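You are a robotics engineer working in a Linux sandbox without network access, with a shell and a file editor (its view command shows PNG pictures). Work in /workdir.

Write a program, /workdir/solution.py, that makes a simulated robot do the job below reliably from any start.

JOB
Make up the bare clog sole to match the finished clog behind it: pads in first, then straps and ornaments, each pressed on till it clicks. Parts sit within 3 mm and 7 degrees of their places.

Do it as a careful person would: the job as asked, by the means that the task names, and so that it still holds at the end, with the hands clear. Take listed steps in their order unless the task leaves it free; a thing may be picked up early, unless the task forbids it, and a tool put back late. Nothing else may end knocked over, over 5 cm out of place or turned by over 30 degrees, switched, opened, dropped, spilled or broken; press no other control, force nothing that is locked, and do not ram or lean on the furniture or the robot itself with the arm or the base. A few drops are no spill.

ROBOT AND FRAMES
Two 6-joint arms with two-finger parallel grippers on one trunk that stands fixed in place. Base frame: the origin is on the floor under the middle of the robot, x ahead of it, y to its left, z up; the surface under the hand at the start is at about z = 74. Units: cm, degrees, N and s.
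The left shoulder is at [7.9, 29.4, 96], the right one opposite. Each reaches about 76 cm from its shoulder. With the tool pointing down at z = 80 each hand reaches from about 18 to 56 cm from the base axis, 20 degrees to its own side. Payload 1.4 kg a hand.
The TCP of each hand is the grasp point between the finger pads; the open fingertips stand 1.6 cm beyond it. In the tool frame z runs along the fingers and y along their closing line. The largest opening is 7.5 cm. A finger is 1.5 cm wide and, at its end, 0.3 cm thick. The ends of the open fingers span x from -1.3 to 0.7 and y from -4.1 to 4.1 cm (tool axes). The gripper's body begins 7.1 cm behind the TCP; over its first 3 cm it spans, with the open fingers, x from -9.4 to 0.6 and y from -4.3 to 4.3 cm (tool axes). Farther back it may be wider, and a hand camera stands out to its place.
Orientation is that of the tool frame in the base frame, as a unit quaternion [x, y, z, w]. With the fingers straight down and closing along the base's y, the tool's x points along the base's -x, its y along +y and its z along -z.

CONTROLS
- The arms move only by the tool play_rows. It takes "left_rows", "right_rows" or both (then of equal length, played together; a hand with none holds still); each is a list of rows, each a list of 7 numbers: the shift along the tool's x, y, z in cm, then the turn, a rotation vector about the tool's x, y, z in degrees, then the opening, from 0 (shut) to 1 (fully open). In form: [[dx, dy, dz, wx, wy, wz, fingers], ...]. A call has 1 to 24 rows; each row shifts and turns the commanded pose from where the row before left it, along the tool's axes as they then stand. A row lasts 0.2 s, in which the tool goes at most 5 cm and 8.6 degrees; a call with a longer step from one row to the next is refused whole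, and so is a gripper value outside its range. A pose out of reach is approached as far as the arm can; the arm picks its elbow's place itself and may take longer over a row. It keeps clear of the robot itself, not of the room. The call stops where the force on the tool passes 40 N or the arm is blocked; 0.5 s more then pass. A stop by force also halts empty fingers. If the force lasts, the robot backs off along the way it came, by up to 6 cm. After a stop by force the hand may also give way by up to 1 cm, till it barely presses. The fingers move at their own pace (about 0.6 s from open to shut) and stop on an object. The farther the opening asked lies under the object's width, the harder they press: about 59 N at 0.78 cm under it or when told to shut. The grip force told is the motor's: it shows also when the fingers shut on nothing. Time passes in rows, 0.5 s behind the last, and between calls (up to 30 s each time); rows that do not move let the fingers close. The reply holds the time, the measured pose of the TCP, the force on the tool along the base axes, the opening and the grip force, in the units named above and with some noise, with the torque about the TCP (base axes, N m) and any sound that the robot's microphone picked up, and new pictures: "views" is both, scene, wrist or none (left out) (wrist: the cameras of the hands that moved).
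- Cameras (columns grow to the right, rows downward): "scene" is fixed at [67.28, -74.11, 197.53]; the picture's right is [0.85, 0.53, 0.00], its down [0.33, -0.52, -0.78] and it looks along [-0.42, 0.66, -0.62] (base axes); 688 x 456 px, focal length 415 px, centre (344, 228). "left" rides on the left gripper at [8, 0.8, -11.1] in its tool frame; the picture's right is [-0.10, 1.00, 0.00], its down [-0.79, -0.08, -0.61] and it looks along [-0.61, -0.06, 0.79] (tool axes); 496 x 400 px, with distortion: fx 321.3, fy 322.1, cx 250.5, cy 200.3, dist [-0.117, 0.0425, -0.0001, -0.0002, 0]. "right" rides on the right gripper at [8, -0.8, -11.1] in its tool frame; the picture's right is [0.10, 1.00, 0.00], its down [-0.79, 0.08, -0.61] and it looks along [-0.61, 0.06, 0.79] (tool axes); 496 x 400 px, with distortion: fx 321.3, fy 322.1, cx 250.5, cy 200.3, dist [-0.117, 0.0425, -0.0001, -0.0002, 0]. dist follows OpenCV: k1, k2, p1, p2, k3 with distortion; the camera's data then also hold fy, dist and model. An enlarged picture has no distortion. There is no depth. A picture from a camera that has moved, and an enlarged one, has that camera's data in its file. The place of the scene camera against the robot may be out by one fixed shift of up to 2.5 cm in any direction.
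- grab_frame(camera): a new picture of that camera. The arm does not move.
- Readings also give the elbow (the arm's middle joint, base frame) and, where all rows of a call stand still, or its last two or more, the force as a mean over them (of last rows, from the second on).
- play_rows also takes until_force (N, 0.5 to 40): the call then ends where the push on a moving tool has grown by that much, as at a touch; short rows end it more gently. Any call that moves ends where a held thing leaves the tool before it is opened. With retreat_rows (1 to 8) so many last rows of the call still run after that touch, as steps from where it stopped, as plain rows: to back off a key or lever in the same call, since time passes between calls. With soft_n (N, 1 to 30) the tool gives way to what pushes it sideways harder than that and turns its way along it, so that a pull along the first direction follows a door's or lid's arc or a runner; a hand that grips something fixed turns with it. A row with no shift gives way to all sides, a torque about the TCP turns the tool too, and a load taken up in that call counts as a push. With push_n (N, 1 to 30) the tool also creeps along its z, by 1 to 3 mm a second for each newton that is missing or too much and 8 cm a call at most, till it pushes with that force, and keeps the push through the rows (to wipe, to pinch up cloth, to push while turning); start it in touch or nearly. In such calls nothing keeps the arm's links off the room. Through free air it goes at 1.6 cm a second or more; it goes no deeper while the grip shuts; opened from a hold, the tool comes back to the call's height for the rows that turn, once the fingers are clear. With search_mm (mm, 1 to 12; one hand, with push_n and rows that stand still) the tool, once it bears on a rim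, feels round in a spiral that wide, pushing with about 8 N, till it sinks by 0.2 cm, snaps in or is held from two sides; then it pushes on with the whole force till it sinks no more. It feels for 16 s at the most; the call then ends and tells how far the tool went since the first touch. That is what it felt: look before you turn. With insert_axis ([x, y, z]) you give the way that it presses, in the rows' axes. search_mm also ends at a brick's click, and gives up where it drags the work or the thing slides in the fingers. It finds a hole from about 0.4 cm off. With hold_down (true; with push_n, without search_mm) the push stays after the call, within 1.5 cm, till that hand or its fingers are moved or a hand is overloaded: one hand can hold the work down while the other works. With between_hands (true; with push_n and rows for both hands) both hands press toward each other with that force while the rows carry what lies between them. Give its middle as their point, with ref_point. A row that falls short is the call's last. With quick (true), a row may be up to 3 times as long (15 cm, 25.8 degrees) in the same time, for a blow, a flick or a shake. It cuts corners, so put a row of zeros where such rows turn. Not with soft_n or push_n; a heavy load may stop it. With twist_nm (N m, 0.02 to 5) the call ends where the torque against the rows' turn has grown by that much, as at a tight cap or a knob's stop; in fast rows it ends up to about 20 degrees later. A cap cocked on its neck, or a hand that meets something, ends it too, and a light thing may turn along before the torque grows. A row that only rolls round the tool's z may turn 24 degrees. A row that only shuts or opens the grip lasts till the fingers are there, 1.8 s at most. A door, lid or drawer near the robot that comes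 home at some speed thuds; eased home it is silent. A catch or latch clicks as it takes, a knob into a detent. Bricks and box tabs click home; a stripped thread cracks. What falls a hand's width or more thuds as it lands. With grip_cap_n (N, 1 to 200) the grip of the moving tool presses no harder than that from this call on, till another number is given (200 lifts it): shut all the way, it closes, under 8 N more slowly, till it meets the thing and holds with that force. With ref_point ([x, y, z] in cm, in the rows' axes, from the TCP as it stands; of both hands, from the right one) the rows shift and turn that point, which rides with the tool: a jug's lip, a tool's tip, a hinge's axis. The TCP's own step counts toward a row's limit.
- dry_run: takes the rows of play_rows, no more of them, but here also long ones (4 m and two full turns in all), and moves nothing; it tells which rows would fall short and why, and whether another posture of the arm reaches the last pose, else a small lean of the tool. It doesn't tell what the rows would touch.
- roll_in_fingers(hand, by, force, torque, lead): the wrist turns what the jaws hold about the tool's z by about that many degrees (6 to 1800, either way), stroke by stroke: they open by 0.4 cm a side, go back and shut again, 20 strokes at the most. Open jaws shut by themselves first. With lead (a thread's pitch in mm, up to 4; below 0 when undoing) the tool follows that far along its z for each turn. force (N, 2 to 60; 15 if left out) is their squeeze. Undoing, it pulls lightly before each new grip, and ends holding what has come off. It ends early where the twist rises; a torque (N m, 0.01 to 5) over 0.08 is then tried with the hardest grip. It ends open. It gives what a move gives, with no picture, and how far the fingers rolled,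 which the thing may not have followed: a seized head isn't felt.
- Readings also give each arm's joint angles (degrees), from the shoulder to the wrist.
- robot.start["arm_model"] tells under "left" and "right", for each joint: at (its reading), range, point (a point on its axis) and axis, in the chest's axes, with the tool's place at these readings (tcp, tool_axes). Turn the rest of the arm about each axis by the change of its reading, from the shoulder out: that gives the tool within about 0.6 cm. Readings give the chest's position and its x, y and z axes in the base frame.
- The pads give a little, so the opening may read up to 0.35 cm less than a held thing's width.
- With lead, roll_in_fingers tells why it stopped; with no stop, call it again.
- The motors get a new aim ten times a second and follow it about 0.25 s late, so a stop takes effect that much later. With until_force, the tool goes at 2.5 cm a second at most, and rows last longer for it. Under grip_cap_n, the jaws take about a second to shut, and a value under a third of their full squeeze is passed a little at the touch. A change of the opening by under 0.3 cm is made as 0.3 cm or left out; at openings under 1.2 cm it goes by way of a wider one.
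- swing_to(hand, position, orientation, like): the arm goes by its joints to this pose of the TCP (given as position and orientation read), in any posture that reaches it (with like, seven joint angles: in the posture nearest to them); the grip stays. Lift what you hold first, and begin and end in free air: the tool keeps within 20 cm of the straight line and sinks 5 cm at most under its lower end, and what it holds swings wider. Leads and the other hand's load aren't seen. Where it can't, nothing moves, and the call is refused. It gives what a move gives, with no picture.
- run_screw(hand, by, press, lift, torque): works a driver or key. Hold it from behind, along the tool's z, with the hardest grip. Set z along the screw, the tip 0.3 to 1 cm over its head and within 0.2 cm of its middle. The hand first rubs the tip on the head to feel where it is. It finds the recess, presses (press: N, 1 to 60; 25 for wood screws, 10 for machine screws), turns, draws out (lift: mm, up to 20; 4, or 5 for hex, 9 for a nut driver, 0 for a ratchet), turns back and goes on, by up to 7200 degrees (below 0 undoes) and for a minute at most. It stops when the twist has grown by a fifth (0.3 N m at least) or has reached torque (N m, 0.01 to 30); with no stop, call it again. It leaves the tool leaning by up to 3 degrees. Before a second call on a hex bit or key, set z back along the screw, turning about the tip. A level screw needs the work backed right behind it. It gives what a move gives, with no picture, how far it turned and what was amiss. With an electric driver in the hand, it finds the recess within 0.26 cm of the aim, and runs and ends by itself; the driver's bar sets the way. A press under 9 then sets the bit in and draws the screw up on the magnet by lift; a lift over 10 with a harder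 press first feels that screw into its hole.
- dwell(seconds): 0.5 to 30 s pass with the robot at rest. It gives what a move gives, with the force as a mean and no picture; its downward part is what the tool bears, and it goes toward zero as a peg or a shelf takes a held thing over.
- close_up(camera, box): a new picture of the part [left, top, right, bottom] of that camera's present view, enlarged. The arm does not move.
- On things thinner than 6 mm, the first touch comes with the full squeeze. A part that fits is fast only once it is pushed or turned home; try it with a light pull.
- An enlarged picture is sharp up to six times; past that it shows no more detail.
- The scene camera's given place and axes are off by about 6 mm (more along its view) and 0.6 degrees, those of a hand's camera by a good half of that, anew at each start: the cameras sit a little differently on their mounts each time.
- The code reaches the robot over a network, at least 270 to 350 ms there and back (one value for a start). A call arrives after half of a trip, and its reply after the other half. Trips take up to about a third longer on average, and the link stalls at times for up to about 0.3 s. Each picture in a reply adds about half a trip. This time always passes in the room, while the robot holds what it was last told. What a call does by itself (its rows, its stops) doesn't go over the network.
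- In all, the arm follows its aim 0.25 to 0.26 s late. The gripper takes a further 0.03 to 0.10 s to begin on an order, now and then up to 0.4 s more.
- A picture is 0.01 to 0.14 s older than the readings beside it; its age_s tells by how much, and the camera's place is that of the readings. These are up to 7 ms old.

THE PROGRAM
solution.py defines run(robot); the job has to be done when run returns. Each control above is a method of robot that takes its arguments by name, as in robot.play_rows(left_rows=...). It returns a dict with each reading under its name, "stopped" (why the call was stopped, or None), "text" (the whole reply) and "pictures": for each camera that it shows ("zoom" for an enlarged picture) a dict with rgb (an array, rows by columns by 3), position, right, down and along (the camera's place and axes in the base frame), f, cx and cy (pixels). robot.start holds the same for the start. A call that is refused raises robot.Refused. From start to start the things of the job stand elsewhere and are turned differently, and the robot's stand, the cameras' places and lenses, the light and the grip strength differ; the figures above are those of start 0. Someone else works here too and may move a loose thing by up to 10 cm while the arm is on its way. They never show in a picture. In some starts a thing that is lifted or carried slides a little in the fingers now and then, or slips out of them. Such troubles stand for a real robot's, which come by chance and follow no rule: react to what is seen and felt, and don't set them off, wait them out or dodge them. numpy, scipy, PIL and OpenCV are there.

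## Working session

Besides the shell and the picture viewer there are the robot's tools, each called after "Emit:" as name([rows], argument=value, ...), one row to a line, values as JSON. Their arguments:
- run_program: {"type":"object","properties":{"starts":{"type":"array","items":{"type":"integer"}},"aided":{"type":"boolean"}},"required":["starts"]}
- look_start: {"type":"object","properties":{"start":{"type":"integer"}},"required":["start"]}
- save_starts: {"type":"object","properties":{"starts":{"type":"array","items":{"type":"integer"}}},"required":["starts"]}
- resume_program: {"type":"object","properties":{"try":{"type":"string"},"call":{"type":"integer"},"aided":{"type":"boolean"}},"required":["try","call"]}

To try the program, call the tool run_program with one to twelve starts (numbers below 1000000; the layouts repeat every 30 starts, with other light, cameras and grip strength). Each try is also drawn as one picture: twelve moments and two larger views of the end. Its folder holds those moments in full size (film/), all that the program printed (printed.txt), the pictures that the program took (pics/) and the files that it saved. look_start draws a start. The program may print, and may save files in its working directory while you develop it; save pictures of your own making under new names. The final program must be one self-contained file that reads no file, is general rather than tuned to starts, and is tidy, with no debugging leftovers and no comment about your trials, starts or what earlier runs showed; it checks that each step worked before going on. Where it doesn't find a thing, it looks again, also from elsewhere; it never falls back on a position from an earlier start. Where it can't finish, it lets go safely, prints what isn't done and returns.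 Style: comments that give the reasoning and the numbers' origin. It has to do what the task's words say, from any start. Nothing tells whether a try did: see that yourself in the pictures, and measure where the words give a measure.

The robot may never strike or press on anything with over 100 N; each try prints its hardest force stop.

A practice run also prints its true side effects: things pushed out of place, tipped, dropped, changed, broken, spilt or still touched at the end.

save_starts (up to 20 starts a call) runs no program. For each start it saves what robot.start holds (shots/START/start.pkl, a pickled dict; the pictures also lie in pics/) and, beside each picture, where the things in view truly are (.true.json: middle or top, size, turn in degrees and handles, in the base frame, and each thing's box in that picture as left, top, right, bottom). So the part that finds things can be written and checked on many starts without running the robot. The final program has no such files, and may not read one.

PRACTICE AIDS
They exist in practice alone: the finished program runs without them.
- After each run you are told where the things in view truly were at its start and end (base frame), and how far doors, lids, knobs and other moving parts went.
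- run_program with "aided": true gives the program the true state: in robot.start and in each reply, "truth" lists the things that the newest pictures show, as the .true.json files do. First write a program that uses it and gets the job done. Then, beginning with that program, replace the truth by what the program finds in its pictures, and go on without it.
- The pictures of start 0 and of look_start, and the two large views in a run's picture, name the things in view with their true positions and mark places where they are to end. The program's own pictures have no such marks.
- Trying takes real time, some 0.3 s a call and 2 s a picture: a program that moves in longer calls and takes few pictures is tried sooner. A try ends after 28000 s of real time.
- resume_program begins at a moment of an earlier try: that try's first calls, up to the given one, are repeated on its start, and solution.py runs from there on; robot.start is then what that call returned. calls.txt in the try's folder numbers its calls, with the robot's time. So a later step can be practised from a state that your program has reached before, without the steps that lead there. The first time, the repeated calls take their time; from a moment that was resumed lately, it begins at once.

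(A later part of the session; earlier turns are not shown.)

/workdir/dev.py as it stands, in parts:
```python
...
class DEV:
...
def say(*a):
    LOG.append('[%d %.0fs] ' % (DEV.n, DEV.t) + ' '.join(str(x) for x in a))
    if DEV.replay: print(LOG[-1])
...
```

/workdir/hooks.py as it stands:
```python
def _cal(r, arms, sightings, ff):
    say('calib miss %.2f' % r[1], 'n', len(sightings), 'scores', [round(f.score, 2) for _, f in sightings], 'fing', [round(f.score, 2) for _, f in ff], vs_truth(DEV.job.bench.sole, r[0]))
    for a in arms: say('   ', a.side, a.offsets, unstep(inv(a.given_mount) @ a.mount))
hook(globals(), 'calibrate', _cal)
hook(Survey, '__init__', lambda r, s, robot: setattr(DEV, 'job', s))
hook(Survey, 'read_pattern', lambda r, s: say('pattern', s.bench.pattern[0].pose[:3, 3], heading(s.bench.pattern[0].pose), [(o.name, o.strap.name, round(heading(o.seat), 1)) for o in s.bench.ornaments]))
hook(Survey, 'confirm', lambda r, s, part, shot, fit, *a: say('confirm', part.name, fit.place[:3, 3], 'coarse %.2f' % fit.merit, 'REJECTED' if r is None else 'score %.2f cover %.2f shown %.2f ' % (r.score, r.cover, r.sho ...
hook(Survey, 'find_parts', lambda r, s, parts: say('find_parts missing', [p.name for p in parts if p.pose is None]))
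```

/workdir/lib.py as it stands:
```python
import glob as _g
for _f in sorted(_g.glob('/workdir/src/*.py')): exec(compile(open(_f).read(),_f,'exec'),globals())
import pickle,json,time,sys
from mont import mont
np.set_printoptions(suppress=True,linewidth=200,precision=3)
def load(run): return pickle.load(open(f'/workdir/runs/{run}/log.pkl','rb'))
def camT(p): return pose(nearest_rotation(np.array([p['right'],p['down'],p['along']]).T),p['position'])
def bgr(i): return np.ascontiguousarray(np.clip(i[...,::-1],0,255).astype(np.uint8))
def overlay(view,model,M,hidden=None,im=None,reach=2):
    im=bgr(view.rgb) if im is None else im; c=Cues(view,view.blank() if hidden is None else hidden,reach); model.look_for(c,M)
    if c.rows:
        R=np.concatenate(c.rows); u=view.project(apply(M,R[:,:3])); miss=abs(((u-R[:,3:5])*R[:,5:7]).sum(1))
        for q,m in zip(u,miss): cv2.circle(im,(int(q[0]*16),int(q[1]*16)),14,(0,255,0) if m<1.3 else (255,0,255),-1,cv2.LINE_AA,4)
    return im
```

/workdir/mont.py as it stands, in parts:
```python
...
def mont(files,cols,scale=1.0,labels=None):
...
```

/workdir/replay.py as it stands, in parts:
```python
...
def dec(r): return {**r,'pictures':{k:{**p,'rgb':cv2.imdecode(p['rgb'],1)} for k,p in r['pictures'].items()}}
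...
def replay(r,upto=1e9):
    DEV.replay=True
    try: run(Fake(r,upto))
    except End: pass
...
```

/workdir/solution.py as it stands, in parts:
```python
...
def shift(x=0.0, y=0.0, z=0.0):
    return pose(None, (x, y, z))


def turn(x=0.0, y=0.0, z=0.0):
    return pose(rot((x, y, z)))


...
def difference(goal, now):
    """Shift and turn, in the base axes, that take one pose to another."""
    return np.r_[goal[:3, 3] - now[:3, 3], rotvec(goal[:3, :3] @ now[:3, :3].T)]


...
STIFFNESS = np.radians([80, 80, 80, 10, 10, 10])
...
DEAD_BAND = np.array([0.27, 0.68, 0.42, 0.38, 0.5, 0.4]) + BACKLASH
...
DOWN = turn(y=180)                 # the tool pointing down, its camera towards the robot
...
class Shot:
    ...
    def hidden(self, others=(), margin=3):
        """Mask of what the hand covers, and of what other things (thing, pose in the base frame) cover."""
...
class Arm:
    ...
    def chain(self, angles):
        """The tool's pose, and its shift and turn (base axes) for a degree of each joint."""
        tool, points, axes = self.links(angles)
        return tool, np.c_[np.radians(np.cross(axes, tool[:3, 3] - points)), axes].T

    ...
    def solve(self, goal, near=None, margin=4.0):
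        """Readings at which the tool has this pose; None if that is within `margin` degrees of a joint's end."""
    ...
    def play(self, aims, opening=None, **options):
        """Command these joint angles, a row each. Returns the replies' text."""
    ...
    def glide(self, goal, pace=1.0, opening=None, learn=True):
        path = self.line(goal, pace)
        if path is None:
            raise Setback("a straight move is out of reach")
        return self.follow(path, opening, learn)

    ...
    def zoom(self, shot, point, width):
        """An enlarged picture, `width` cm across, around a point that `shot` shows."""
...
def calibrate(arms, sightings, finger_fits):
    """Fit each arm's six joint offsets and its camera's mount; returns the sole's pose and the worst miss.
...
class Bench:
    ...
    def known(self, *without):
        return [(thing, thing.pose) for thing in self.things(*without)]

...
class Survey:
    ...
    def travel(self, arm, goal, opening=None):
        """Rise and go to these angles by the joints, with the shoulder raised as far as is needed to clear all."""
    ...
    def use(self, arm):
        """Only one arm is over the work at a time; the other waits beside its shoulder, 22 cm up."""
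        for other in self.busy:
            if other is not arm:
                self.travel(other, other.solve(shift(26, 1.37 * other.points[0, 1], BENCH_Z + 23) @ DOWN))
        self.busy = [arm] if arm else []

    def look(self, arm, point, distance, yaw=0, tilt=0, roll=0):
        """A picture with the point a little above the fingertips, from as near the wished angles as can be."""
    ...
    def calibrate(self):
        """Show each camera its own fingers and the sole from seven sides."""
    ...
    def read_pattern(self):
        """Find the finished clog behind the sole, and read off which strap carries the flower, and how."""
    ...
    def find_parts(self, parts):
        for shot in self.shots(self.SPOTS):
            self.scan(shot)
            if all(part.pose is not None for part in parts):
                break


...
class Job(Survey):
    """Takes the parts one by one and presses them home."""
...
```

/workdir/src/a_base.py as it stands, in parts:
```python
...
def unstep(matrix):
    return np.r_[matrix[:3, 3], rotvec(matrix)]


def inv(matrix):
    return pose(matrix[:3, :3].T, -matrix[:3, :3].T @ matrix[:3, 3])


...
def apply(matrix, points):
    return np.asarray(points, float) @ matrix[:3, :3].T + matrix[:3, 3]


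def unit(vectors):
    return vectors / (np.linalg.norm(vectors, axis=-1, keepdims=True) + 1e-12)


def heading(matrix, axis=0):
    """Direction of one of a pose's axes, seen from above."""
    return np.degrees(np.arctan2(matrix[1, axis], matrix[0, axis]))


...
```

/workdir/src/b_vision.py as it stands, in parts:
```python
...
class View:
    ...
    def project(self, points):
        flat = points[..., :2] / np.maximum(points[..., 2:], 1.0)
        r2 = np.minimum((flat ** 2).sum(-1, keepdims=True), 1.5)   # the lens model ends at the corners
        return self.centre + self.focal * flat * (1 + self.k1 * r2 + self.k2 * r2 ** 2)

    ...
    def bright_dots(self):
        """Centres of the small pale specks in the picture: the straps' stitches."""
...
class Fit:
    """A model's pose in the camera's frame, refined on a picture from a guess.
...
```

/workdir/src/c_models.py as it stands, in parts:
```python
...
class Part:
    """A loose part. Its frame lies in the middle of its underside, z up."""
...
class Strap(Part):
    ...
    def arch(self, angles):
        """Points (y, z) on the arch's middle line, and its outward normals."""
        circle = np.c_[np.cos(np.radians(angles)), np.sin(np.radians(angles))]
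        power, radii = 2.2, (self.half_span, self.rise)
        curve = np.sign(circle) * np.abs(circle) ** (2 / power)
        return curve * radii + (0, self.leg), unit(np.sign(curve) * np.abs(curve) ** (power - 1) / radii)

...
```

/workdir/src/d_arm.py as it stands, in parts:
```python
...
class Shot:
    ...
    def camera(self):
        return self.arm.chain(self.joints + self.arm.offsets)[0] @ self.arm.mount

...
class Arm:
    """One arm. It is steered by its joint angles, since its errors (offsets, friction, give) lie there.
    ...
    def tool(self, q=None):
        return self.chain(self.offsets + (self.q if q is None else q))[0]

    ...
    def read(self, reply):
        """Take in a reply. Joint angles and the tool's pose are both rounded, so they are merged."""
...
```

```bash
cd /workdir && cat > t26.py <<'E'
from replay import *
import itertools
R=pickle.load(open(f'runs/{sys.argv[1]}/replies.pkl','rb'))
class F: start=dec(R[0][2])
a=Arm(F,'left'); rec=[]; t=0
for n,(nm,kw,r) in enumerate(R):
    if 'left_position' in r:
        T=a.tool(); q0=a.q; a.read(r); a.q=a.q; rec.append((r.get('tag'),unstep(inv(T)@a.tool()),a.q-q0,r['time_s']-t)); t=r['time_s']
for tag,g in itertools.groupby(rec,key=lambda x:x[0]):
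    g=list(g)
    if tag in(None,'sync'): continue
    D=np.array([x[1] for x in g])*10
    print(tag,'dt %.1f'%np.mean([x[3] for x in g]))
    for k in range(3): print('   ','xyz'[k],' '.join('%5.1f'%v for v in np.cumsum(D[:,k])))
E
python3 t26.py 015_start3
```

```text
tiny dt 1.0
    x   0.0   0.0   0.0   0.0   0.1   0.1   0.1   0.1   0.1   0.1
    y   0.0   0.0   0.0   0.0   0.0   0.0   0.0   0.0   0.0   0.0
    z   0.0   0.1   0.1   0.1   0.1   0.2   0.2   0.3   0.3   0.3
z.02 dt 1.0
    x   0.0   0.0   0.0   0.1   0.1   0.1  -1.6  -1.2  -1.1  -1.1  -1.1  -1.1
    y   0.0   0.0   0.0  -0.5  -0.5  -0.5  -0.6  -0.6  -0.6  -0.6  -0.6  -0.6
    z   0.1   0.1   0.1   0.2   0.3   0.3   0.2   0.4   0.4   0.4   0.4   0.6
z.1 dt 1.1
    x  -0.0  -0.3  -0.6  -0.1  -0.1  -1.0  -0.7  -0.5  -0.5  -0.8  -0.8  -1.0
    y  -0.0  -0.0  -0.0  -0.0  -0.0  -0.0  -0.0  -0.0  -0.0  -0.0  -0.0  -0.0
    z   0.0   0.2   0.2   2.3   2.3   3.7   4.7   5.9   5.9   6.3   6.3   7.8
z.05x4 dt 1.6
    x  -1.0  -1.0  -1.5  -3.0  -2.3  -2.7  -2.4  -3.8  -3.9  -4.9
    y   1.1   1.2   1.7   1.7   1.7   1.7   1.7   1.8   1.9   1.9
    z  -1.0  -1.0  -1.0  -0.5   2.1   2.0   3.7   4.0   4.9   5.2
until dt 1.0
    x  -0.7   0.5   0.3   0.3  -0.4  -0.7  -2.1  -2.1  -1.3  -2.2
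    y  -0.0   0.0   0.0   0.0   0.1   0.0  -0.0   0.3   0.3   0.3
    z   0.2   2.5   2.5   2.6   2.9   2.8   3.6   3.6   5.4   5.6
soft dt 1.0
    x  -0.0  -0.0  -0.0   0.1  -0.4  -1.0  -1.7  -2.0  -2.0  -2.3
    y   0.0  -0.0   0.0   0.0  -0.0  -0.0  -0.1  -0.2  -0.2  -0.2
    z  -0.1  -0.1  -0.2  -0.3  -0.2  -0.1   0.1   0.5   0.6   1.2
z.3+0 dt 1.4
    x  -1.0  -2.2  -1.8  -3.9  -3.7  -3.6  -3.6  -2.9
    y  -0.0  -0.4  -0.4  -0.5  -0.5  -0.5  -0.5  -0.5
    z   0.7   1.4   3.4   3.9   6.9   8.4  10.3  15.3
swing dt 1.0
    x  -0.2  -0.2   0.1   0.5   1.1   1.6   1.5   0.9   1.3   1.7   1.9   2.1   2.1   2.1   2.0   2.0
    y   0.0   0.0   0.1  -0.3  -0.2  -0.2  -0.2  -0.3  -0.3  -0.3  -0.3  -0.3  -0.3  -0.3  -0.3  -0.3
    z  -0.1  -0.1   0.1   1.3   1.9   3.5   3.5   3.7   4.9   6.2   7.1   8.2   9.0   9.6   9.9  10.7
tiny dt 1.0
    x   0.0   0.1   0.2   0.2   0.3   0.3   0.3   0.5   0.5   0.5
    y   0.0   0.0   0.1   0.1   0.1   0.3   0.3   0.3   0.3   0.4
    z   0.0   0.0  -0.0  -0.0  -0.0  -0.0  -0.0  -0.0  -0.0  -0.0
z.02 dt 1.0
    x  -0.0   0.0   0.1   0.1   0.5   1.0   1.0   1.0   1.0   1.0   1.1   1.1
    y  -0.0  -0.0  -0.0  -0.0  -0.0  -0.0  -0.0  -0.0  -0.0  -0.0  -0.0  -0.0
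    z   0.0   0.0  -0.1  -0.1   0.1   0.4   0.4   0.5   0.5   0.4   0.5   0.5
z.1 dt 1.1
    x   0.0   0.6   0.6   0.8   0.6   0.9   0.3   0.5   0.4   0.5   0.1   0.1
    y   0.0   0.0   0.0   0.0   0.0   0.0   0.0   0.1   0.1   0.1  -0.0   0.0
    z   0.0   1.1   1.1   2.2   3.2   4.5   4.7   5.3   5.5   6.4   6.7   6.9
z.05x4 dt 1.6
    x  -0.4  -0.4  -1.4  -2.2  -2.3  -1.6  -2.4  -0.7  -0.8  -1.3
    y  -0.2  -0.3  -0.3  -0.3  -0.3  -0.3  -0.4  -0.4  -0.4  -0.4
    z   1.7   2.0   2.4   4.2   6.4   8.1  10.3  14.6  15.7  16.9
until dt 1.1
    x  -0.1   0.2   0.3   0.3   0.0  -0.9  -0.6  -0.7  -1.4  -1.5
    y   0.0  -0.1  -0.1  -0.3  -0.3  -0.3  -0.3  -0.3  -0.4  -0.4
    z   0.4   2.3   2.7   3.8   4.5   5.3   7.0   7.1   8.3   8.9
soft dt 1.1
    x  -0.0  -0.3  -0.3  -0.3  -0.8  -1.3  -1.3  -1.9  -2.2  -2.2
    y  -0.1  -0.1  -0.1  -0.1  -0.1  -0.2  -0.3  -0.4  -0.4  -0.5
    z  -0.0  -0.2  -0.2  -0.2  -0.1   0.1   0.0   0.5   1.3   1.9
z.3+0 dt 1.4
    x  -0.9  -1.0  -0.5  -1.5  -1.9  -1.2  -2.4  -1.3
    y  -0.1  -0.2  -0.2  -0.2  -0.2  -0.2  -0.2  -0.2
    z   1.7   4.0   7.3   8.4   9.7  12.2  13.9  17.6
swing dt 1.0
    x  -0.2  -0.0  -0.1  -0.7  -0.7  -0.5  -0.7  -0.7   0.1  -0.4  -0.2  -1.0  -0.4  -0.6  -0.5  -1.1
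    y  -0.0  -0.0  -0.0  -0.0  -0.0  -0.0   0.0   0.0   0.0   0.0   0.0   0.0   0.0   0.0   0.1   0.1
    z  -0.0   0.1   0.2   0.4   0.4   1.7   2.7   3.1   4.2   4.4   5.6   5.8   7.4   7.5   8.4   8.9
```

```bash
cd /workdir && cat > x2.py <<'E'
def _run(robot):
    job = Job(robot); arm = job.left; job.bench.ceiling = 80
    job.use(arm); rng = np.random.default_rng(0)
    for place, tilt in (((51, 12, 88), 14), ((44, 16, 88), 4)):
        G = shift(*place) @ turn(z=-20) @ turn(y=-tilt) @ DOWN
        job.travel(arm, arm.solve(shift(z=4) @ G), 2); arm.glide(G); arm.glide(shift(z=3) @ G)
        for rep in range(4):
          for variant in ('cart', 'soft', 'soft.4', 'wrist.4'):
            goal = shift(*rng.normal(0, .3, 3)) @ G
            arm.glide(shift(z=3) @ goal); arm.glide(shift(z=.3) @ goal)
            out = []
            for i in range(12):
                tool, J = arm.chain(arm.q + arm.offsets); e = difference(goal, tool)
                out.append(e[[0, 1, 2, 5]] * (10, 10, 10, 1))
                s = e * .7; s[:3] = s[:3] * min(1, .15 / np.linalg.norm(s[:3]))
                if variant == 'cart': dq = np.linalg.solve(J, s * (1, 1, 1, 0, 0, 1))
                else:
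                    C = 1 / STIFFNESS if variant != 'wrist.4' else np.array([1e-4, 1, 1e-4, 1, 1, 1.])
                    A = J[[0, 1, 2, 5]]; dq = C * (A.T @ np.linalg.solve(A * C @ A.T, s[[0, 1, 2, 5]]))
                    if variant.endswith('.4'):
                        lead = arm.aim - arm.q - arm.bias
                        room = np.maximum(DEAD_BAND - np.sign(dq) * lead, 0)
                        need = np.clip(np.abs(dq) * np.linalg.norm(J * np.array([1, 1, 1, 0, 0, .1])[:, None], axis=0) / .06, 0, 1)
                        dq = dq + .4 * np.sign(dq) * room * need
                arm.play([arm.aim + dq])
            out = np.array(out)
            say(variant, 'xy', ' '.join('%.1f' % np.hypot(*o[:2]) for o in out), '| z', ' '.join('%.1f' % o[2] for o in out), '| yaw %.1f %.1f' % (out[0, 3], out[-1, 3]))
E
cat src/*.py dev.py x2.py > solution.py
```

```text
(no output)
```

Emit:
run_program(starts=[3])

```text
start 3: the program ran to its end; ended at 517 s after 455 calls; force stops 0; side effects: none; picture: runs/016_start3/film.png
truly, at the start (base frame, cm): bare clog sole middle [49.9, 17.8, 75.7], turned -83.0 degrees; round clog pad middle [56.8, -7.8, 74.4], turned -98.0 degrees; long clog pad middle [45.8, 0.1, 74.4], turned -92.0 degrees; yellow clog strap middle [54.4, 34.9, 76.2], turned -85.0 degrees; brass ornament middle [34.2, 9.1, 74.4], turned -104.0 degrees; red clog strap middle [52.9, 44.4, 76.8], turned -85.0 degrees; flower ornament middle [35.0, -0.1, 74.4], turned -67.0 degrees; blue clog strap middle [35.2, 25.7, 77.4], turned -87.0 degrees; brass ornament middle [47.9, -8.9, 74.4], turned -80.0 degrees; red tape gun middle [50.7, 59.2, 76.9], turned 5.0 degrees; knob rose middle [49.3, -37.0, 74.4], turned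 -90.0 degrees; small brown carton right bottom flap middle [39.1, 79.5, 74.4], turned to -0.0 degrees (shut 90.0, open 0.0); small brown carton back bottom flap middle [38.7, 83.0, 75.1], turned to 0.0 degrees (shut 90.0, open 0.0)
truly, at the end (base frame, cm): bare clog sole middle [49.9, 17.8, 75.7], turned -83.0 degrees; round clog pad middle [56.8, -7.8, 74.4], turned -98.0 degrees; long clog pad middle [45.8, 0.1, 74.4], turned -92.0 degrees; yellow clog strap middle [54.4, 34.9, 76.2], turned -85.0 degrees; red clog strap middle [52.9, 44.4, 76.8], turned -85.0 degrees; flower ornament middle [35.0, -0.1, 74.4], turned -67.0 degrees; blue clog strap middle [35.2, 25.7, 77.4], turned -87.0 degrees; brass ornament middle [47.9, -8.9, 74.4], turned -80.0 degrees; finished clog middle [72.8, 15.5, 82.8], turned -90.0 degrees; pattern riser middle [72.8, 15.5, 76.0], turned -90.0 degrees; keyhole shield middle [48.8, -43.0, 74.4], turned -90.0 degrees; latch follower middle [49.3, -49.2, 75.1], turned -90.0 degrees; knob rose middle [49.3, -37.0, 74.4], turned -90.0 degrees; latch bolt middle [55.4, -44.2, 74.9], turned -90.0 degrees; dead bolt middle [61.3, -45.7, 75.2], turned -90.0 degrees
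truly, parts that move: small brown carton right bottom flap turns from 90 (shut) to 0 (open) degrees: -0 at the start, -0 to -0 on the way, -0 at the end; small brown carton back bottom flap turns from 90 (shut) to 0 (open) degrees: 0 at the start, 0 to 0 on the way, 0 at the end
cpu 1
```

```bash
cd /workdir && cut -d']' -f2 runs/016_start3/log.txt | sort -s -k1,1
```

```text
 cart xy 0.6 0.7 0.5 0.8 0.6 0.1 0.1 0.2 0.2 0.2 0.2 0.5 | z -5.1 -0.9 -0.6 0.7 0.5 0.2 0.2 0.1 0.0 -0.1 -0.1 -0.5 | yaw -0.2 -0.0
 cart xy 1.8 0.5 0.5 0.5 0.6 0.6 0.7 0.7 0.7 0.8 0.8 0.6 | z -6.7 -4.3 -2.9 -2.4 0.0 0.6 0.7 0.4 0.6 0.5 0.5 0.5 | yaw 0.2 -0.0
 cart xy 1.7 1.7 1.7 1.6 1.7 1.7 2.2 1.6 1.2 0.9 0.8 0.7 | z -3.6 -3.6 -3.5 -2.4 -2.6 -2.3 -2.1 0.1 0.8 1.1 1.4 1.1 | yaw 0.1 -0.2
 cart xy 1.3 1.8 2.0 1.8 1.4 1.7 1.6 1.0 0.8 0.7 0.7 1.6 | z -4.3 -3.9 -3.5 -2.2 -0.9 1.1 0.9 0.9 0.6 0.5 0.4 -1.9 | yaw 0.1 0.0
 cart xy 0.8 0.8 1.0 0.9 0.9 0.7 0.7 0.3 0.3 0.3 0.6 0.4 | z -3.6 -1.8 0.6 0.6 0.6 0.8 0.7 0.7 0.7 0.7 -0.1 -0.2 | yaw 0.2 -0.3
 cart xy 0.6 1.0 1.0 1.2 1.1 0.8 0.9 0.8 0.9 0.4 0.2 0.2 | z -3.4 -2.4 -0.1 1.7 1.7 0.2 0.2 0.2 0.3 0.8 0.9 0.7 | yaw -0.4 -0.0
 cart xy 0.5 1.1 1.2 0.8 1.6 1.6 1.6 1.3 0.7 0.7 0.5 0.5 | z -4.8 -2.1 -0.8 0.6 1.0 1.1 1.0 1.0 0.8 0.8 0.8 0.8 | yaw 0.1 -0.1
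 cart xy 1.5 1.4 1.7 1.6 1.6 1.6 1.5 0.7 0.6 1.2 0.5 0.6 | z -6.8 -4.9 -2.8 0.2 0.5 0.8 0.8 1.5 1.0 0.6 0.4 0.4 | yaw -0.2 -0.2
 soft xy 0.4 0.2 0.3 0.3 0.6 1.0 0.6 1.8 1.5 1.5 0.4 0.3 | z -5.4 -3.8 -3.8 -2.1 -0.9 2.1 1.3 -2.6 -2.7 -2.9 -2.8 -2.1 | yaw -0.0 0.1
 soft xy 0.5 0.7 0.7 0.7 0.5 0.6 0.3 0.3 0.2 0.2 0.2 0.2 | z -5.0 -2.2 -0.8 -0.6 0.4 0.9 0.8 0.7 0.8 1.6 1.6 1.6 | yaw 0.2 -0.1
 soft xy 2.3 1.8 1.1 1.1 1.0 1.0 1.0 1.0 1.0 1.0 0.5 0.6 | z -7.8 -5.5 -2.1 -2.0 -0.9 -0.9 -1.2 -1.2 -0.9 -0.7 -0.9 -0.6 | yaw -0.0 0.1
 soft xy 1.4 0.9 0.9 0.8 0.4 0.5 1.2 0.8 0.7 1.2 1.2 1.3 | z -5.0 -3.1 -1.5 -0.1 1.8 1.4 1.8 2.0 2.0 1.6 1.9 1.9 | yaw -0.3 0.0
 soft xy 0.4 0.7 0.7 0.9 0.6 0.6 0.7 0.7 0.7 0.7 0.7 0.7 | z -4.8 -2.7 -0.8 0.8 1.1 1.2 1.3 1.3 1.3 1.3 1.3 1.3 | yaw 0.4 -0.1
 soft xy 1.5 1.0 0.6 0.6 1.2 1.2 1.0 1.0 1.0 0.5 0.6 0.7 | z -6.2 -3.3 0.9 1.4 1.1 1.1 1.1 1.1 1.1 0.9 0.8 0.6 | yaw -0.3 0.1
 soft xy 1.3 0.5 0.4 0.4 0.3 0.1 0.1 0.7 1.0 1.3 1.4 1.4 | z -5.7 -3.6 -2.4 -0.4 1.1 1.5 1.4 1.5 2.0 2.3 2.4 2.4 | yaw 0.0 0.2
 soft xy 0.4 0.1 1.0 0.9 0.8 0.5 0.6 0.5 0.6 0.2 0.2 0.1 | z -5.0 -4.0 0.7 0.7 0.6 1.0 0.8 1.0 0.7 0.6 0.5 0.5 | yaw 0.1 -0.0
 soft.4 xy 1.1 1.1 0.8 1.0 0.7 1.0 0.8 0.8 0.8 0.7 0.6 1.0 | z -7.4 -4.8 -3.1 2.3 2.5 1.3 1.1 1.1 0.9 0.5 0.7 1.9 | yaw -0.1 0.0
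 soft.4 xy 1.7 1.4 0.7 0.6 0.5 1.1 0.9 0.2 0.2 0.1 0.1 0.8 | z -6.7 -5.0 -3.2 -2.3 -1.9 0.2 0.2 -0.5 -0.5 -0.3 -0.3 -0.1 | yaw 0.2 -0.1
 soft.4 xy 2.5 0.8 0.7 1.4 0.9 0.8 0.9 0.7 0.7 0.3 0.5 0.6 | z -0.8 -1.6 -1.7 -1.8 -0.6 -0.4 0.6 0.4 0.4 0.7 0.6 -0.2 | yaw 0.0 0.1
 soft.4 xy 1.4 1.2 1.1 0.8 0.8 0.5 0.2 0.2 1.7 1.3 1.1 1.0 | z -5.5 -3.3 -2.1 -1.6 -0.4 -0.1 0.2 0.2 0.2 0.5 1.0 0.6 | yaw 0.1 0.1
 soft.4 xy 0.8 1.6 1.2 1.4 0.9 1.1 0.9 1.5 0.9 0.8 0.1 0.3 | z -5.8 -2.5 -1.2 1.5 1.6 1.5 -0.1 -0.4 -1.6 -1.7 -0.5 -0.2 | yaw -0.3 -0.0
 soft.4 xy 1.3 1.0 1.0 1.1 0.2 0.3 0.7 0.7 0.4 1.0 0.4 0.1 | z -3.4 -1.4 -0.1 1.8 1.6 1.7 0.8 0.8 -1.1 -2.4 -1.6 -1.3 | yaw -0.0 -0.0
 soft.4 xy 1.3 1.0 0.5 1.0 1.5 0.4 1.4 1.5 1.6 2.0 0.8 0.8 | z -5.9 -3.8 -1.8 -0.3 2.2 2.1 1.0 1.0 0.9 -0.1 -0.4 -0.4 | yaw -0.1 -0.0
 soft.4 xy 1.1 1.0 0.7 0.6 0.5 0.3 0.6 0.1 0.3 0.3 0.2 0.1 | z -4.9 -3.3 -2.9 -0.6 1.1 1.4 1.2 -0.6 -0.8 -0.6 -0.5 -0.5 | yaw -0.1 0.0
 wrist.4 xy 2.4 0.5 0.4 0.3 0.3 0.1 0.1 0.1 0.2 1.6 1.6 1.0 | z -2.4 -2.1 -0.5 -0.5 -0.7 -0.3 -0.5 -0.3 -0.6 -1.6 -1.6 -0.6 | yaw 0.0 0.2
 wrist.4 xy 2.0 1.8 0.6 0.7 0.5 0.8 0.7 0.7 0.8 0.8 1.0 0.3 | z -3.7 -1.6 -1.5 1.9 2.2 -2.0 -0.4 -0.4 -0.2 0.1 1.3 1.4 | yaw -0.1 -0.1
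 wrist.4 xy 1.9 1.2 0.6 0.8 0.8 1.1 1.1 0.9 1.0 0.9 0.8 0.6 | z -6.5 -4.7 -2.3 0.1 0.1 0.3 0.3 0.2 -0.0 0.7 0.4 0.4 | yaw -0.1 -0.0
 wrist.4 xy 1.5 0.9 0.5 0.4 0.2 0.4 0.2 0.4 0.2 0.4 0.4 0.4 | z -6.4 -4.9 -3.4 -3.3 -1.7 -1.5 -1.3 -1.3 1.5 1.0 0.9 0.9 | yaw -0.3 0.1
 wrist.4 xy 1.2 0.4 0.2 0.8 1.0 1.4 1.3 0.8 0.6 1.7 1.2 1.4 | z -4.6 -3.7 -1.4 0.1 0.7 0.2 0.0 -0.2 -0.2 -0.4 1.0 2.5 | yaw 0.2 -0.1
 wrist.4 xy 2.4 0.6 1.5 1.6 0.3 0.4 0.4 0.5 0.6 0.6 1.3 1.2 | z -6.6 -3.8 -1.4 0.4 0.6 0.4 0.4 0.4 0.2 0.2 -0.3 -0.4 | yaw 0.0 -0.0
 wrist.4 xy 1.7 1.2 1.3 0.7 0.7 0.5 0.5 0.6 0.5 0.4 0.4 0.5 | z -7.2 -4.5 -1.2 -0.3 -0.3 0.1 0.1 0.1 0.1 0.2 0.2 0.4 | yaw -0.0 0.0
 wrist.4 xy 1.4 0.5 0.5 0.5 1.3 1.5 1.2 0.2 0.0 0.5 0.4 0.5 | z -6.5 -3.7 -1.5 -1.2 -0.7 2.6 2.5 2.8 2.6 2.2 1.5 0.1 | yaw -0.1 0.0
```

```bash
cd /workdir && python3 replay.py 014_start3 63 73 238 241 251 135 && python3 - <<'E'
import pickle
R=pickle.load(open('runs/014_start3/replies.pkl','rb'))
last={}
for n,(nm,kw,r) in enumerate(R[:256]):
    for t in r['truth'] or []:
        if t['name'] in('blue clog strap',):
            v=(t['centre'],t['yaw'],t['tilt'],t['foot_top_z'])
            if last.get(t['name'])!=v: print(n,t['name'],v)
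            last[t['name']]=v
E
```

```text
0 blue clog strap ([35.2, 25.7, 77.4], -87.0, 0, [74.0, 80.7])
248 blue clog strap ([35.2, 25.7, 77.4], -87.0, 1, [74.0, 80.8])
249 blue clog strap ([35.4, 25.7, 79.9], -87.0, 2, [76.5, 83.3])
252 blue clog strap ([35.2, 25.6, 89.9], -87.0, 2, [86.5, 93.4])
253 blue clog strap ([35.6, 15.6, 94.1], -116.0, 8, [90.3, 98.0])
255 blue clog strap ([25.6, 11.7, 95.0], -133.0, 2, [91.5, 98.4])
```

View /workdir/v/a.png

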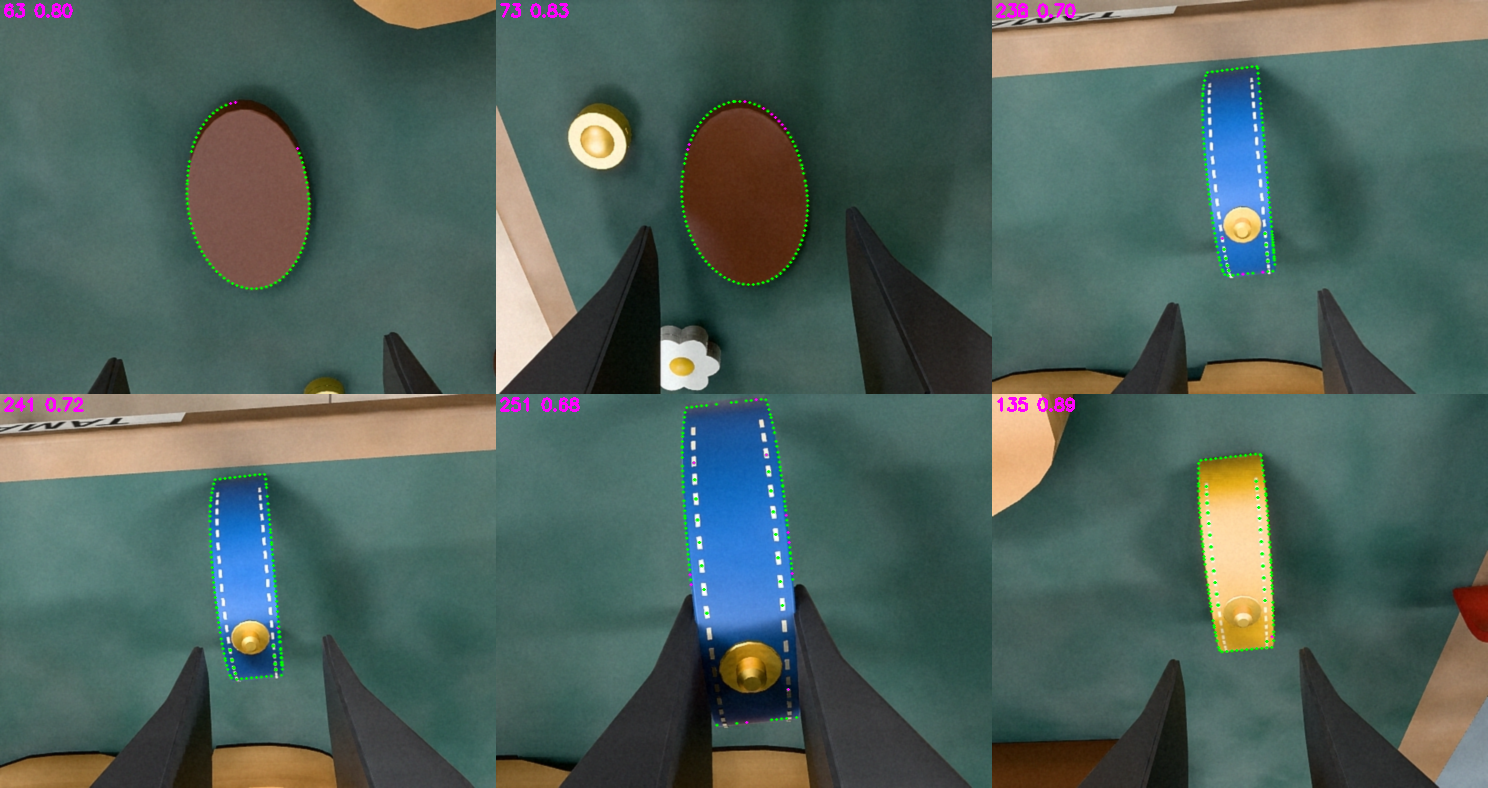

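```bash
cd /workdir && cat > t27.py <<'E'
from replay import *
import io,contextlib
with contextlib.redirect_stdout(io.StringIO()): replay('014_start3',252)
class NoDots:
    def __init__(s,p): s.p=p
    def look_for(s,c,M):
        Part.look_for(s.p,c,M)
for n in (56,132,135,145,57,185,188,60,238,241,251):
    _,thing,shot,f,hid=[x for x in DEV.fits if x[0]==n][0]
    v=shot.view; M=f.pose
    if n not in(145,251):
        g=shift(*f.place[:2,3],74)@turn(z=heading(f.place)); M=Fit(NoDots(thing),v,inv(shot.camera)@g,(1,1,.3,.2,.2,5),(4,3,2,2),hid).pose
    ang=np.arange(0,180.01,.1); mid,out=thing.arch(ang); res=[]
    for side in(-.752,.752):
        P=np.c_[np.full(len(ang),side),mid+.22*out]; S=apply(M,P); face=(unit(S)*(np.c_[0*ang,out]@M[:3,:3].T)).sum(1)<-.2
        u=v.project(S); D=v.bright_dots(); d=np.linalg.norm(D[:,None]-u[face],axis=2); ok=d.min(1)<2.5
        res.append(np.sort(ang[face][d.argmin(1)[ok]]))
    a=res[0] if len(res[0])>len(res[1]) else res[1]
    if a.mean()>90: a=np.sort(180-a)
    print(n,thing.name,'z %.2f'%(shot.camera@M)[2,3],' '.join('%.1f'%k for k in a))
E
python3 t27.py
```

```text
56 yellow strap z 74.11 4.2 12.0 19.1 26.5 34.0 41.2 48.4 55.7 63.0 70.0 77.1 84.0 89.9 95.3 102.0 108.9 115.6 129.9
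132 yellow strap z 74.11 3.8 11.6 19.1 26.6 33.8 41.0 48.3 55.6 62.9 69.8 77.0 83.9 89.8 95.3 102.1 108.8 115.5 123.1 134.9
135 yellow strap z 74.10 3.9 11.9 19.1 26.6 33.9 41.2 48.5 55.6 62.8 70.0 77.0 83.9 89.8 95.5 102.2 108.9 120.8
145 yellow strap z 76.36 2.6 10.3 17.8 25.1 32.4 39.7 46.8 54.1 61.3 68.6 75.6 82.2 88.9 93.9 99.2 102.4 107.7 114.0 122.3 124.0
57 red strap z 74.09 4.8 12.8 20.3 27.5 34.8 41.9 49.1 56.3 63.5 70.6 77.5 84.1 90.0 95.9 102.4 109.1 116.1 123.6 131.2
185 red strap z 74.17 4.4 12.7 20.2 27.4 34.7 41.9 49.0 56.3 63.4 70.5 77.4 84.1 90.0 95.8 102.5 109.4 116.0 123.2 132.7
188 red strap z 74.16 4.7 12.8 20.5 27.6 34.7 42.1 49.3 56.4 63.7 70.6 77.8 84.4 90.2 96.1 102.8 109.0 116.6 123.5 132.2
60 blue strap z 73.86 22.1 28.3 35.7 43.0 50.1 57.2 64.3 71.0 77.9 84.5 90.3 96.1 102.5 109.3 116.1 123.1 130.2 137.3 142.2
238 blue strap z 73.91 5.6 13.5 21.1 28.7 35.9 43.2 50.4 57.5 64.4 71.4 78.4 84.9 90.6 96.7 103.1 109.6 116.8 123.7 132.9
241 blue strap z 73.90 5.9 13.7 21.5 28.9 36.1 43.5 50.6 57.7 64.8 71.8 78.7 85.4 90.9 97.1 103.8 110.6 117.8 127.8
251 blue strap z 76.56 7.1 16.2 24.4 32.1 39.6 46.9 54.1 61.3 68.3 75.3 82.0 88.3 93.7 100.3 105.1 108.1 113.7 121.7 126.0
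```

```bash
cd /workdir && cat > x3.py <<'E'
def _run(robot):
    job = Job(robot); job.calibrate(); job.read_pattern(); job.find_parts(job.bench.straps); out = []
    for arm in job.arms:
      for s in job.bench.straps:
        c = apply(s.pose, s.solid.points.mean(0))
        for yaw, tilt, roll in ((0, 0, 0), (0, 35, 0), (75, 10, -20), (-75, 10, 20), (85, 0, 5), (-85, 0, -5), (40, 30, -25), (-40, 30, 25)):
            shot = job.look(arm, c, 24, yaw, tilt, roll)
            if shot is None or np.linalg.norm(shot.camera[:3, 3] - c) > 36: continue
            z = arm.zoom(shot, c, 12); out.append((DEV.n, s.colour, z.camera, s.pose, z.hidden(job.bench.known(s))))
    pickle.dump([(n, a, b, c, np.packbits(h)) for n, a, b, c, h in out], open('views.pkl', 'wb'))
E
cat src/*.py dev.py x3.py > solution.py
```

```text
(no output)
```

Emit:
run_program(starts=[9,16])

```text
start 9: the program ran to its end; ended at 318 s after 188 calls; force stops 0; side effects: none; picture: runs/017_start9/film.png
truly, at the start (base frame, cm): bare clog sole middle [40.1, 7.0, 75.7], turned 11.0 degrees; round clog pad middle [56.2, -15.2, 74.4], turned -66.0 degrees; long clog pad middle [37.6, -5.4, 74.4], turned -59.0 degrees; yellow clog strap middle [40.7, 19.9, 76.2], turned -100.0 degrees; brass ornament middle [43.6, -4.1, 74.4], turned -92.0 degrees; red clog strap middle [58.5, 32.4, 76.8], turned -59.0 degrees; flower ornament middle [47.4, -19.5, 74.4], turned -103.0 degrees; blue clog strap middle [40.3, 26.3, 77.4], turned -81.0 degrees; brass ornament middle [36.1, -17.6, 74.4], turned -110.0 degrees; red tape gun middle [45.7, 49.2, 76.9], turned 5.0 degrees; small brown carton right bottom flap middle [34.1, 69.5, 74.4], turned to -0.0 degrees (shut 90.0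, open 0.0); knob rose middle [44.3, -47.0, 74.4], turned -90.0 degrees; small brown carton back bottom flap middle [33.7, 73.0, 75.1], turned to 0.0 degrees (shut 90.0, open 0.0); small brown carton right wall middle [42.3, 69.5, 74.4], turned to 2.0 degrees (shut 90.0, open 0.0); small brown carton back wall middle [42.3, 73.0, 75.1], turned to 178.0 degrees (shut 90.0, open 0.0); keyhole shield middle [43.8, -53.0, 74.4], turned -90.0 degrees
truly, at the end (base frame, cm): bare clog sole middle [40.1, 7.0, 75.7], turned 11.0 degrees; round clog pad middle [56.2, -15.2, 74.4], turned -66.0 degrees; long clog pad middle [37.6, -5.4, 74.4], turned -59.0 degrees; yellow clog strap middle [40.7, 19.9, 76.2], turned -100.0 degrees; brass ornament middle [43.6, -4.1, 74.4], turned -92.0 degrees; red clog strap middle [58.5, 32.4, 76.8], turned -59.0 degrees; flower ornament middle [47.4, -19.5, 74.4], turned -103.0 degrees; blue clog strap middle [40.3, 26.3, 77.4], turned -81.0 degrees; red tape gun middle [45.7, 49.2, 76.9], turned 5.0 degrees; finished clog middle [67.8, 5.5, 82.8], turned -90.0 degrees; pattern riser middle [67.8, 5.5, 76.0], turned -90.0 degrees; small brown carton right bottom flap middle [34.1, 69.5, 74.4], turned to -0.0 degrees (shut 90.0, open 0.0); small brown carton back bottom flap middle [33.7, 73.0, 75.1], turned to 0.0 degrees (shut 90.0, open 0.0); small brown carton right wall middle [42.3, 69.5, 74.4], turned to 2.0 degrees (shut 90.0, open 0.0); small brown carton back wall middle [42.3, 73.0, 75.1], turned to 178.0 degrees (shut 90.0, open 0.0)
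truly, parts that move: small brown carton right bottom flap turns from 90 (shut) to 0 (open) degrees: -0 at the start, -0 to -0 on the way, -0 at the end; small brown carton back bottom flap turns from 90 (shut) to 0 (open) degrees: 0 at the start, 0 to 0 on the way, 0 at the end; small brown carton right wall turns from 90 (shut) to 0 (open) degrees: 2 at the start, 2 to 2 on the way, 2 at the end; small brown carton back wall turns from 90 (shut) to 0 (open) degrees: 178 at the start, 178 to 178 on the way, 178 at the end; small brown carton right top flap turns from 90 (shut) to 0 (open) degrees: -0 at the start, -0 to -0 on the way, -0 at the end; small brown carton back top flap turns from 90 (shut) to 0 (open) degrees: 0 at the start, 0 to 0 on the way, 0 at the end
cpu 12

start 16: the program ran to its end; ended at 207 s after 131 calls; force stops 0; side effects: none; picture: runs/017_start16/film.png
truly, at the start (base frame, cm): bare clog sole middle [36.0, 7.2, 75.7], turned -74.0 degrees; round clog pad middle [38.9, -16.4, 74.4], turned -89.0 degrees; long clog pad middle [30.3, -17.5, 74.4], turned -71.0 degrees; yellow clog strap middle [40.2, 28.7, 76.2], turned -75.0 degrees; red clog strap middle [52.6, 30.4, 76.8], turned -84.0 degrees; flower ornament middle [32.3, -10.8, 74.4], turned -91.0 degrees; blue clog strap middle [25.6, 27.4, 75.0], turned -102.0 degrees; knob rose middle [34.3, -47.0, 74.4], turned -90.0 degrees; finished clog middle [57.8, 5.5, 82.8], turned -90.0 degrees; pattern riser middle [57.8, 5.5, 76.0], turned -90.0 degrees; latch bolt middle [40.4, -54.3, 74.9], turned -90.0 degrees; snib slide middle [52.0, -48.7, 75.0], turned -90.0 degrees; dead bolt middle [46.3, -55.8, 75.2], turned -90.0 degrees; latch follower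 middle [34.3, -59.2, 75.1], turned -90.0 degrees; thumb nut middle [57.8, -50.0, 74.6], turned -90.0 degrees
truly, at the end (base frame, cm): bare clog sole middle [36.0, 7.2, 75.7], turned -74.0 degrees; round clog pad middle [38.9, -16.4, 74.4], turned -89.0 degrees; long clog pad middle [30.3, -17.5, 74.4], turned -71.0 degrees; yellow clog strap middle [40.2, 28.7, 76.2], turned -75.0 degrees; red clog strap middle [52.6, 30.4, 76.8], turned -84.0 degrees; flower ornament middle [32.3, -10.8, 74.4], turned -91.0 degrees; blue clog strap middle [25.6, 27.4, 75.0], turned -102.0 degrees; knob rose middle [34.3, -47.0, 74.4], turned -90.0 degrees; keyhole shield middle [33.8, -53.0, 74.4], turned -90.0 degrees; latch bolt middle [40.4, -54.3, 74.9], turned -90.0 degrees; latch follower middle [34.3, -59.2, 75.1], turned -90.0 degrees; red tape gun middle [35.7, 49.2, 76.9], turned 5.0 degrees; dead bolt middle [46.3, -55.8, 75.2], turned -90.0 degrees; snib slide middle [52.0, -48.7, 75.0], turned -90.0 degrees; thumb nut middle [57.8, -50.0, 74.6], turned -90.0 degrees; green lever plate middle [52.5, -66.7, 75.8], turned -90.0 degrees
truly, parts that move: small brown carton back bottom flap turns from 90 (shut) to 0 (open) degrees: 0 at the start, 0 to 0 on the way, 0 at the end; small brown carton back wall turns from 90 (shut) to 0 (open) degrees: 178 at the start, 178 to 178 on the way, 178 at the end; small brown carton back top flap turns from 90 (shut) to 0 (open) degrees: 0 at the start, 0 to 0 on the way, 0 at the end; small brown carton right bottom flap turns from 90 (shut) to 0 (open) degrees: -0 at the start, -0 to -0 on the way, -0 at the end; small brown carton right wall turns from 90 (shut) to 0 (open) degrees: 2 at the start, 2 to 2 on the way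, 2 at the end; small brown carton right top flap turns from 90 (shut) to 0 (open) degrees: -0 at the start, -0 to -0 on the way, -0 at the end
EXC  last):
  File "solution.py", line 1528, in run
    try: _run(Rec(robot))
         ~~~~^^^^^^^^^^^^
  File "solution.py", line 1541, in _run
    shot = job.look(arm, c, 24, yaw, tilt, roll)
  File "solution.py", line 1204, in look
    self.travel(arm, q, None if arm.part else 0.5)
    ~~~~~~~~~~~^^^^^^^^^^^^^^^^^^^^^^^^^^^^^^^^^^^
  File "solution.py", line 1184, in travel
    self.go(arm, path + [goal], opening)
    ~~~~~~~^^^^^^^^^^^^^^^^^^^^^^^^^^^^^
  File "solution.py", line 1169, in go
    raise Setback("the arm was stopped on its way")
<run_path>.Setback: the arm was stopped on its way

cpu 6
```

```bash
cd /workdir && grep -h "TEXT\|calib miss\|pattern\|missing" runs/017_start*/log.txt | cut -c1-250; cat > t28.py <<'E'
from replay import *
import io,contextlib
R=pickle.load(open('runs/017_start9/replies.pkl','rb')); V=pickle.load(open('runs/017_start9/views.pkl','rb'))
ims=[];labs=[]
for n,c,cam,P,h in V:
    ims.append(cv2.resize(bgr(dec(R[n][2])['pictures']['zoom']['rgb']),None,fx=.5,fy=.5)); labs.append(n)
cv2.imwrite('v/a.png',mont(ims,6,1,labs)); print(len(V))
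E
python3 t28.py
```

```text
[131 207s]    TEXT left hand out of reach, approached as far as the arm can: row 5 (row 5: the arm would meet the robot's body; short by 0.4 cm and 6.0 degrees)
40
```

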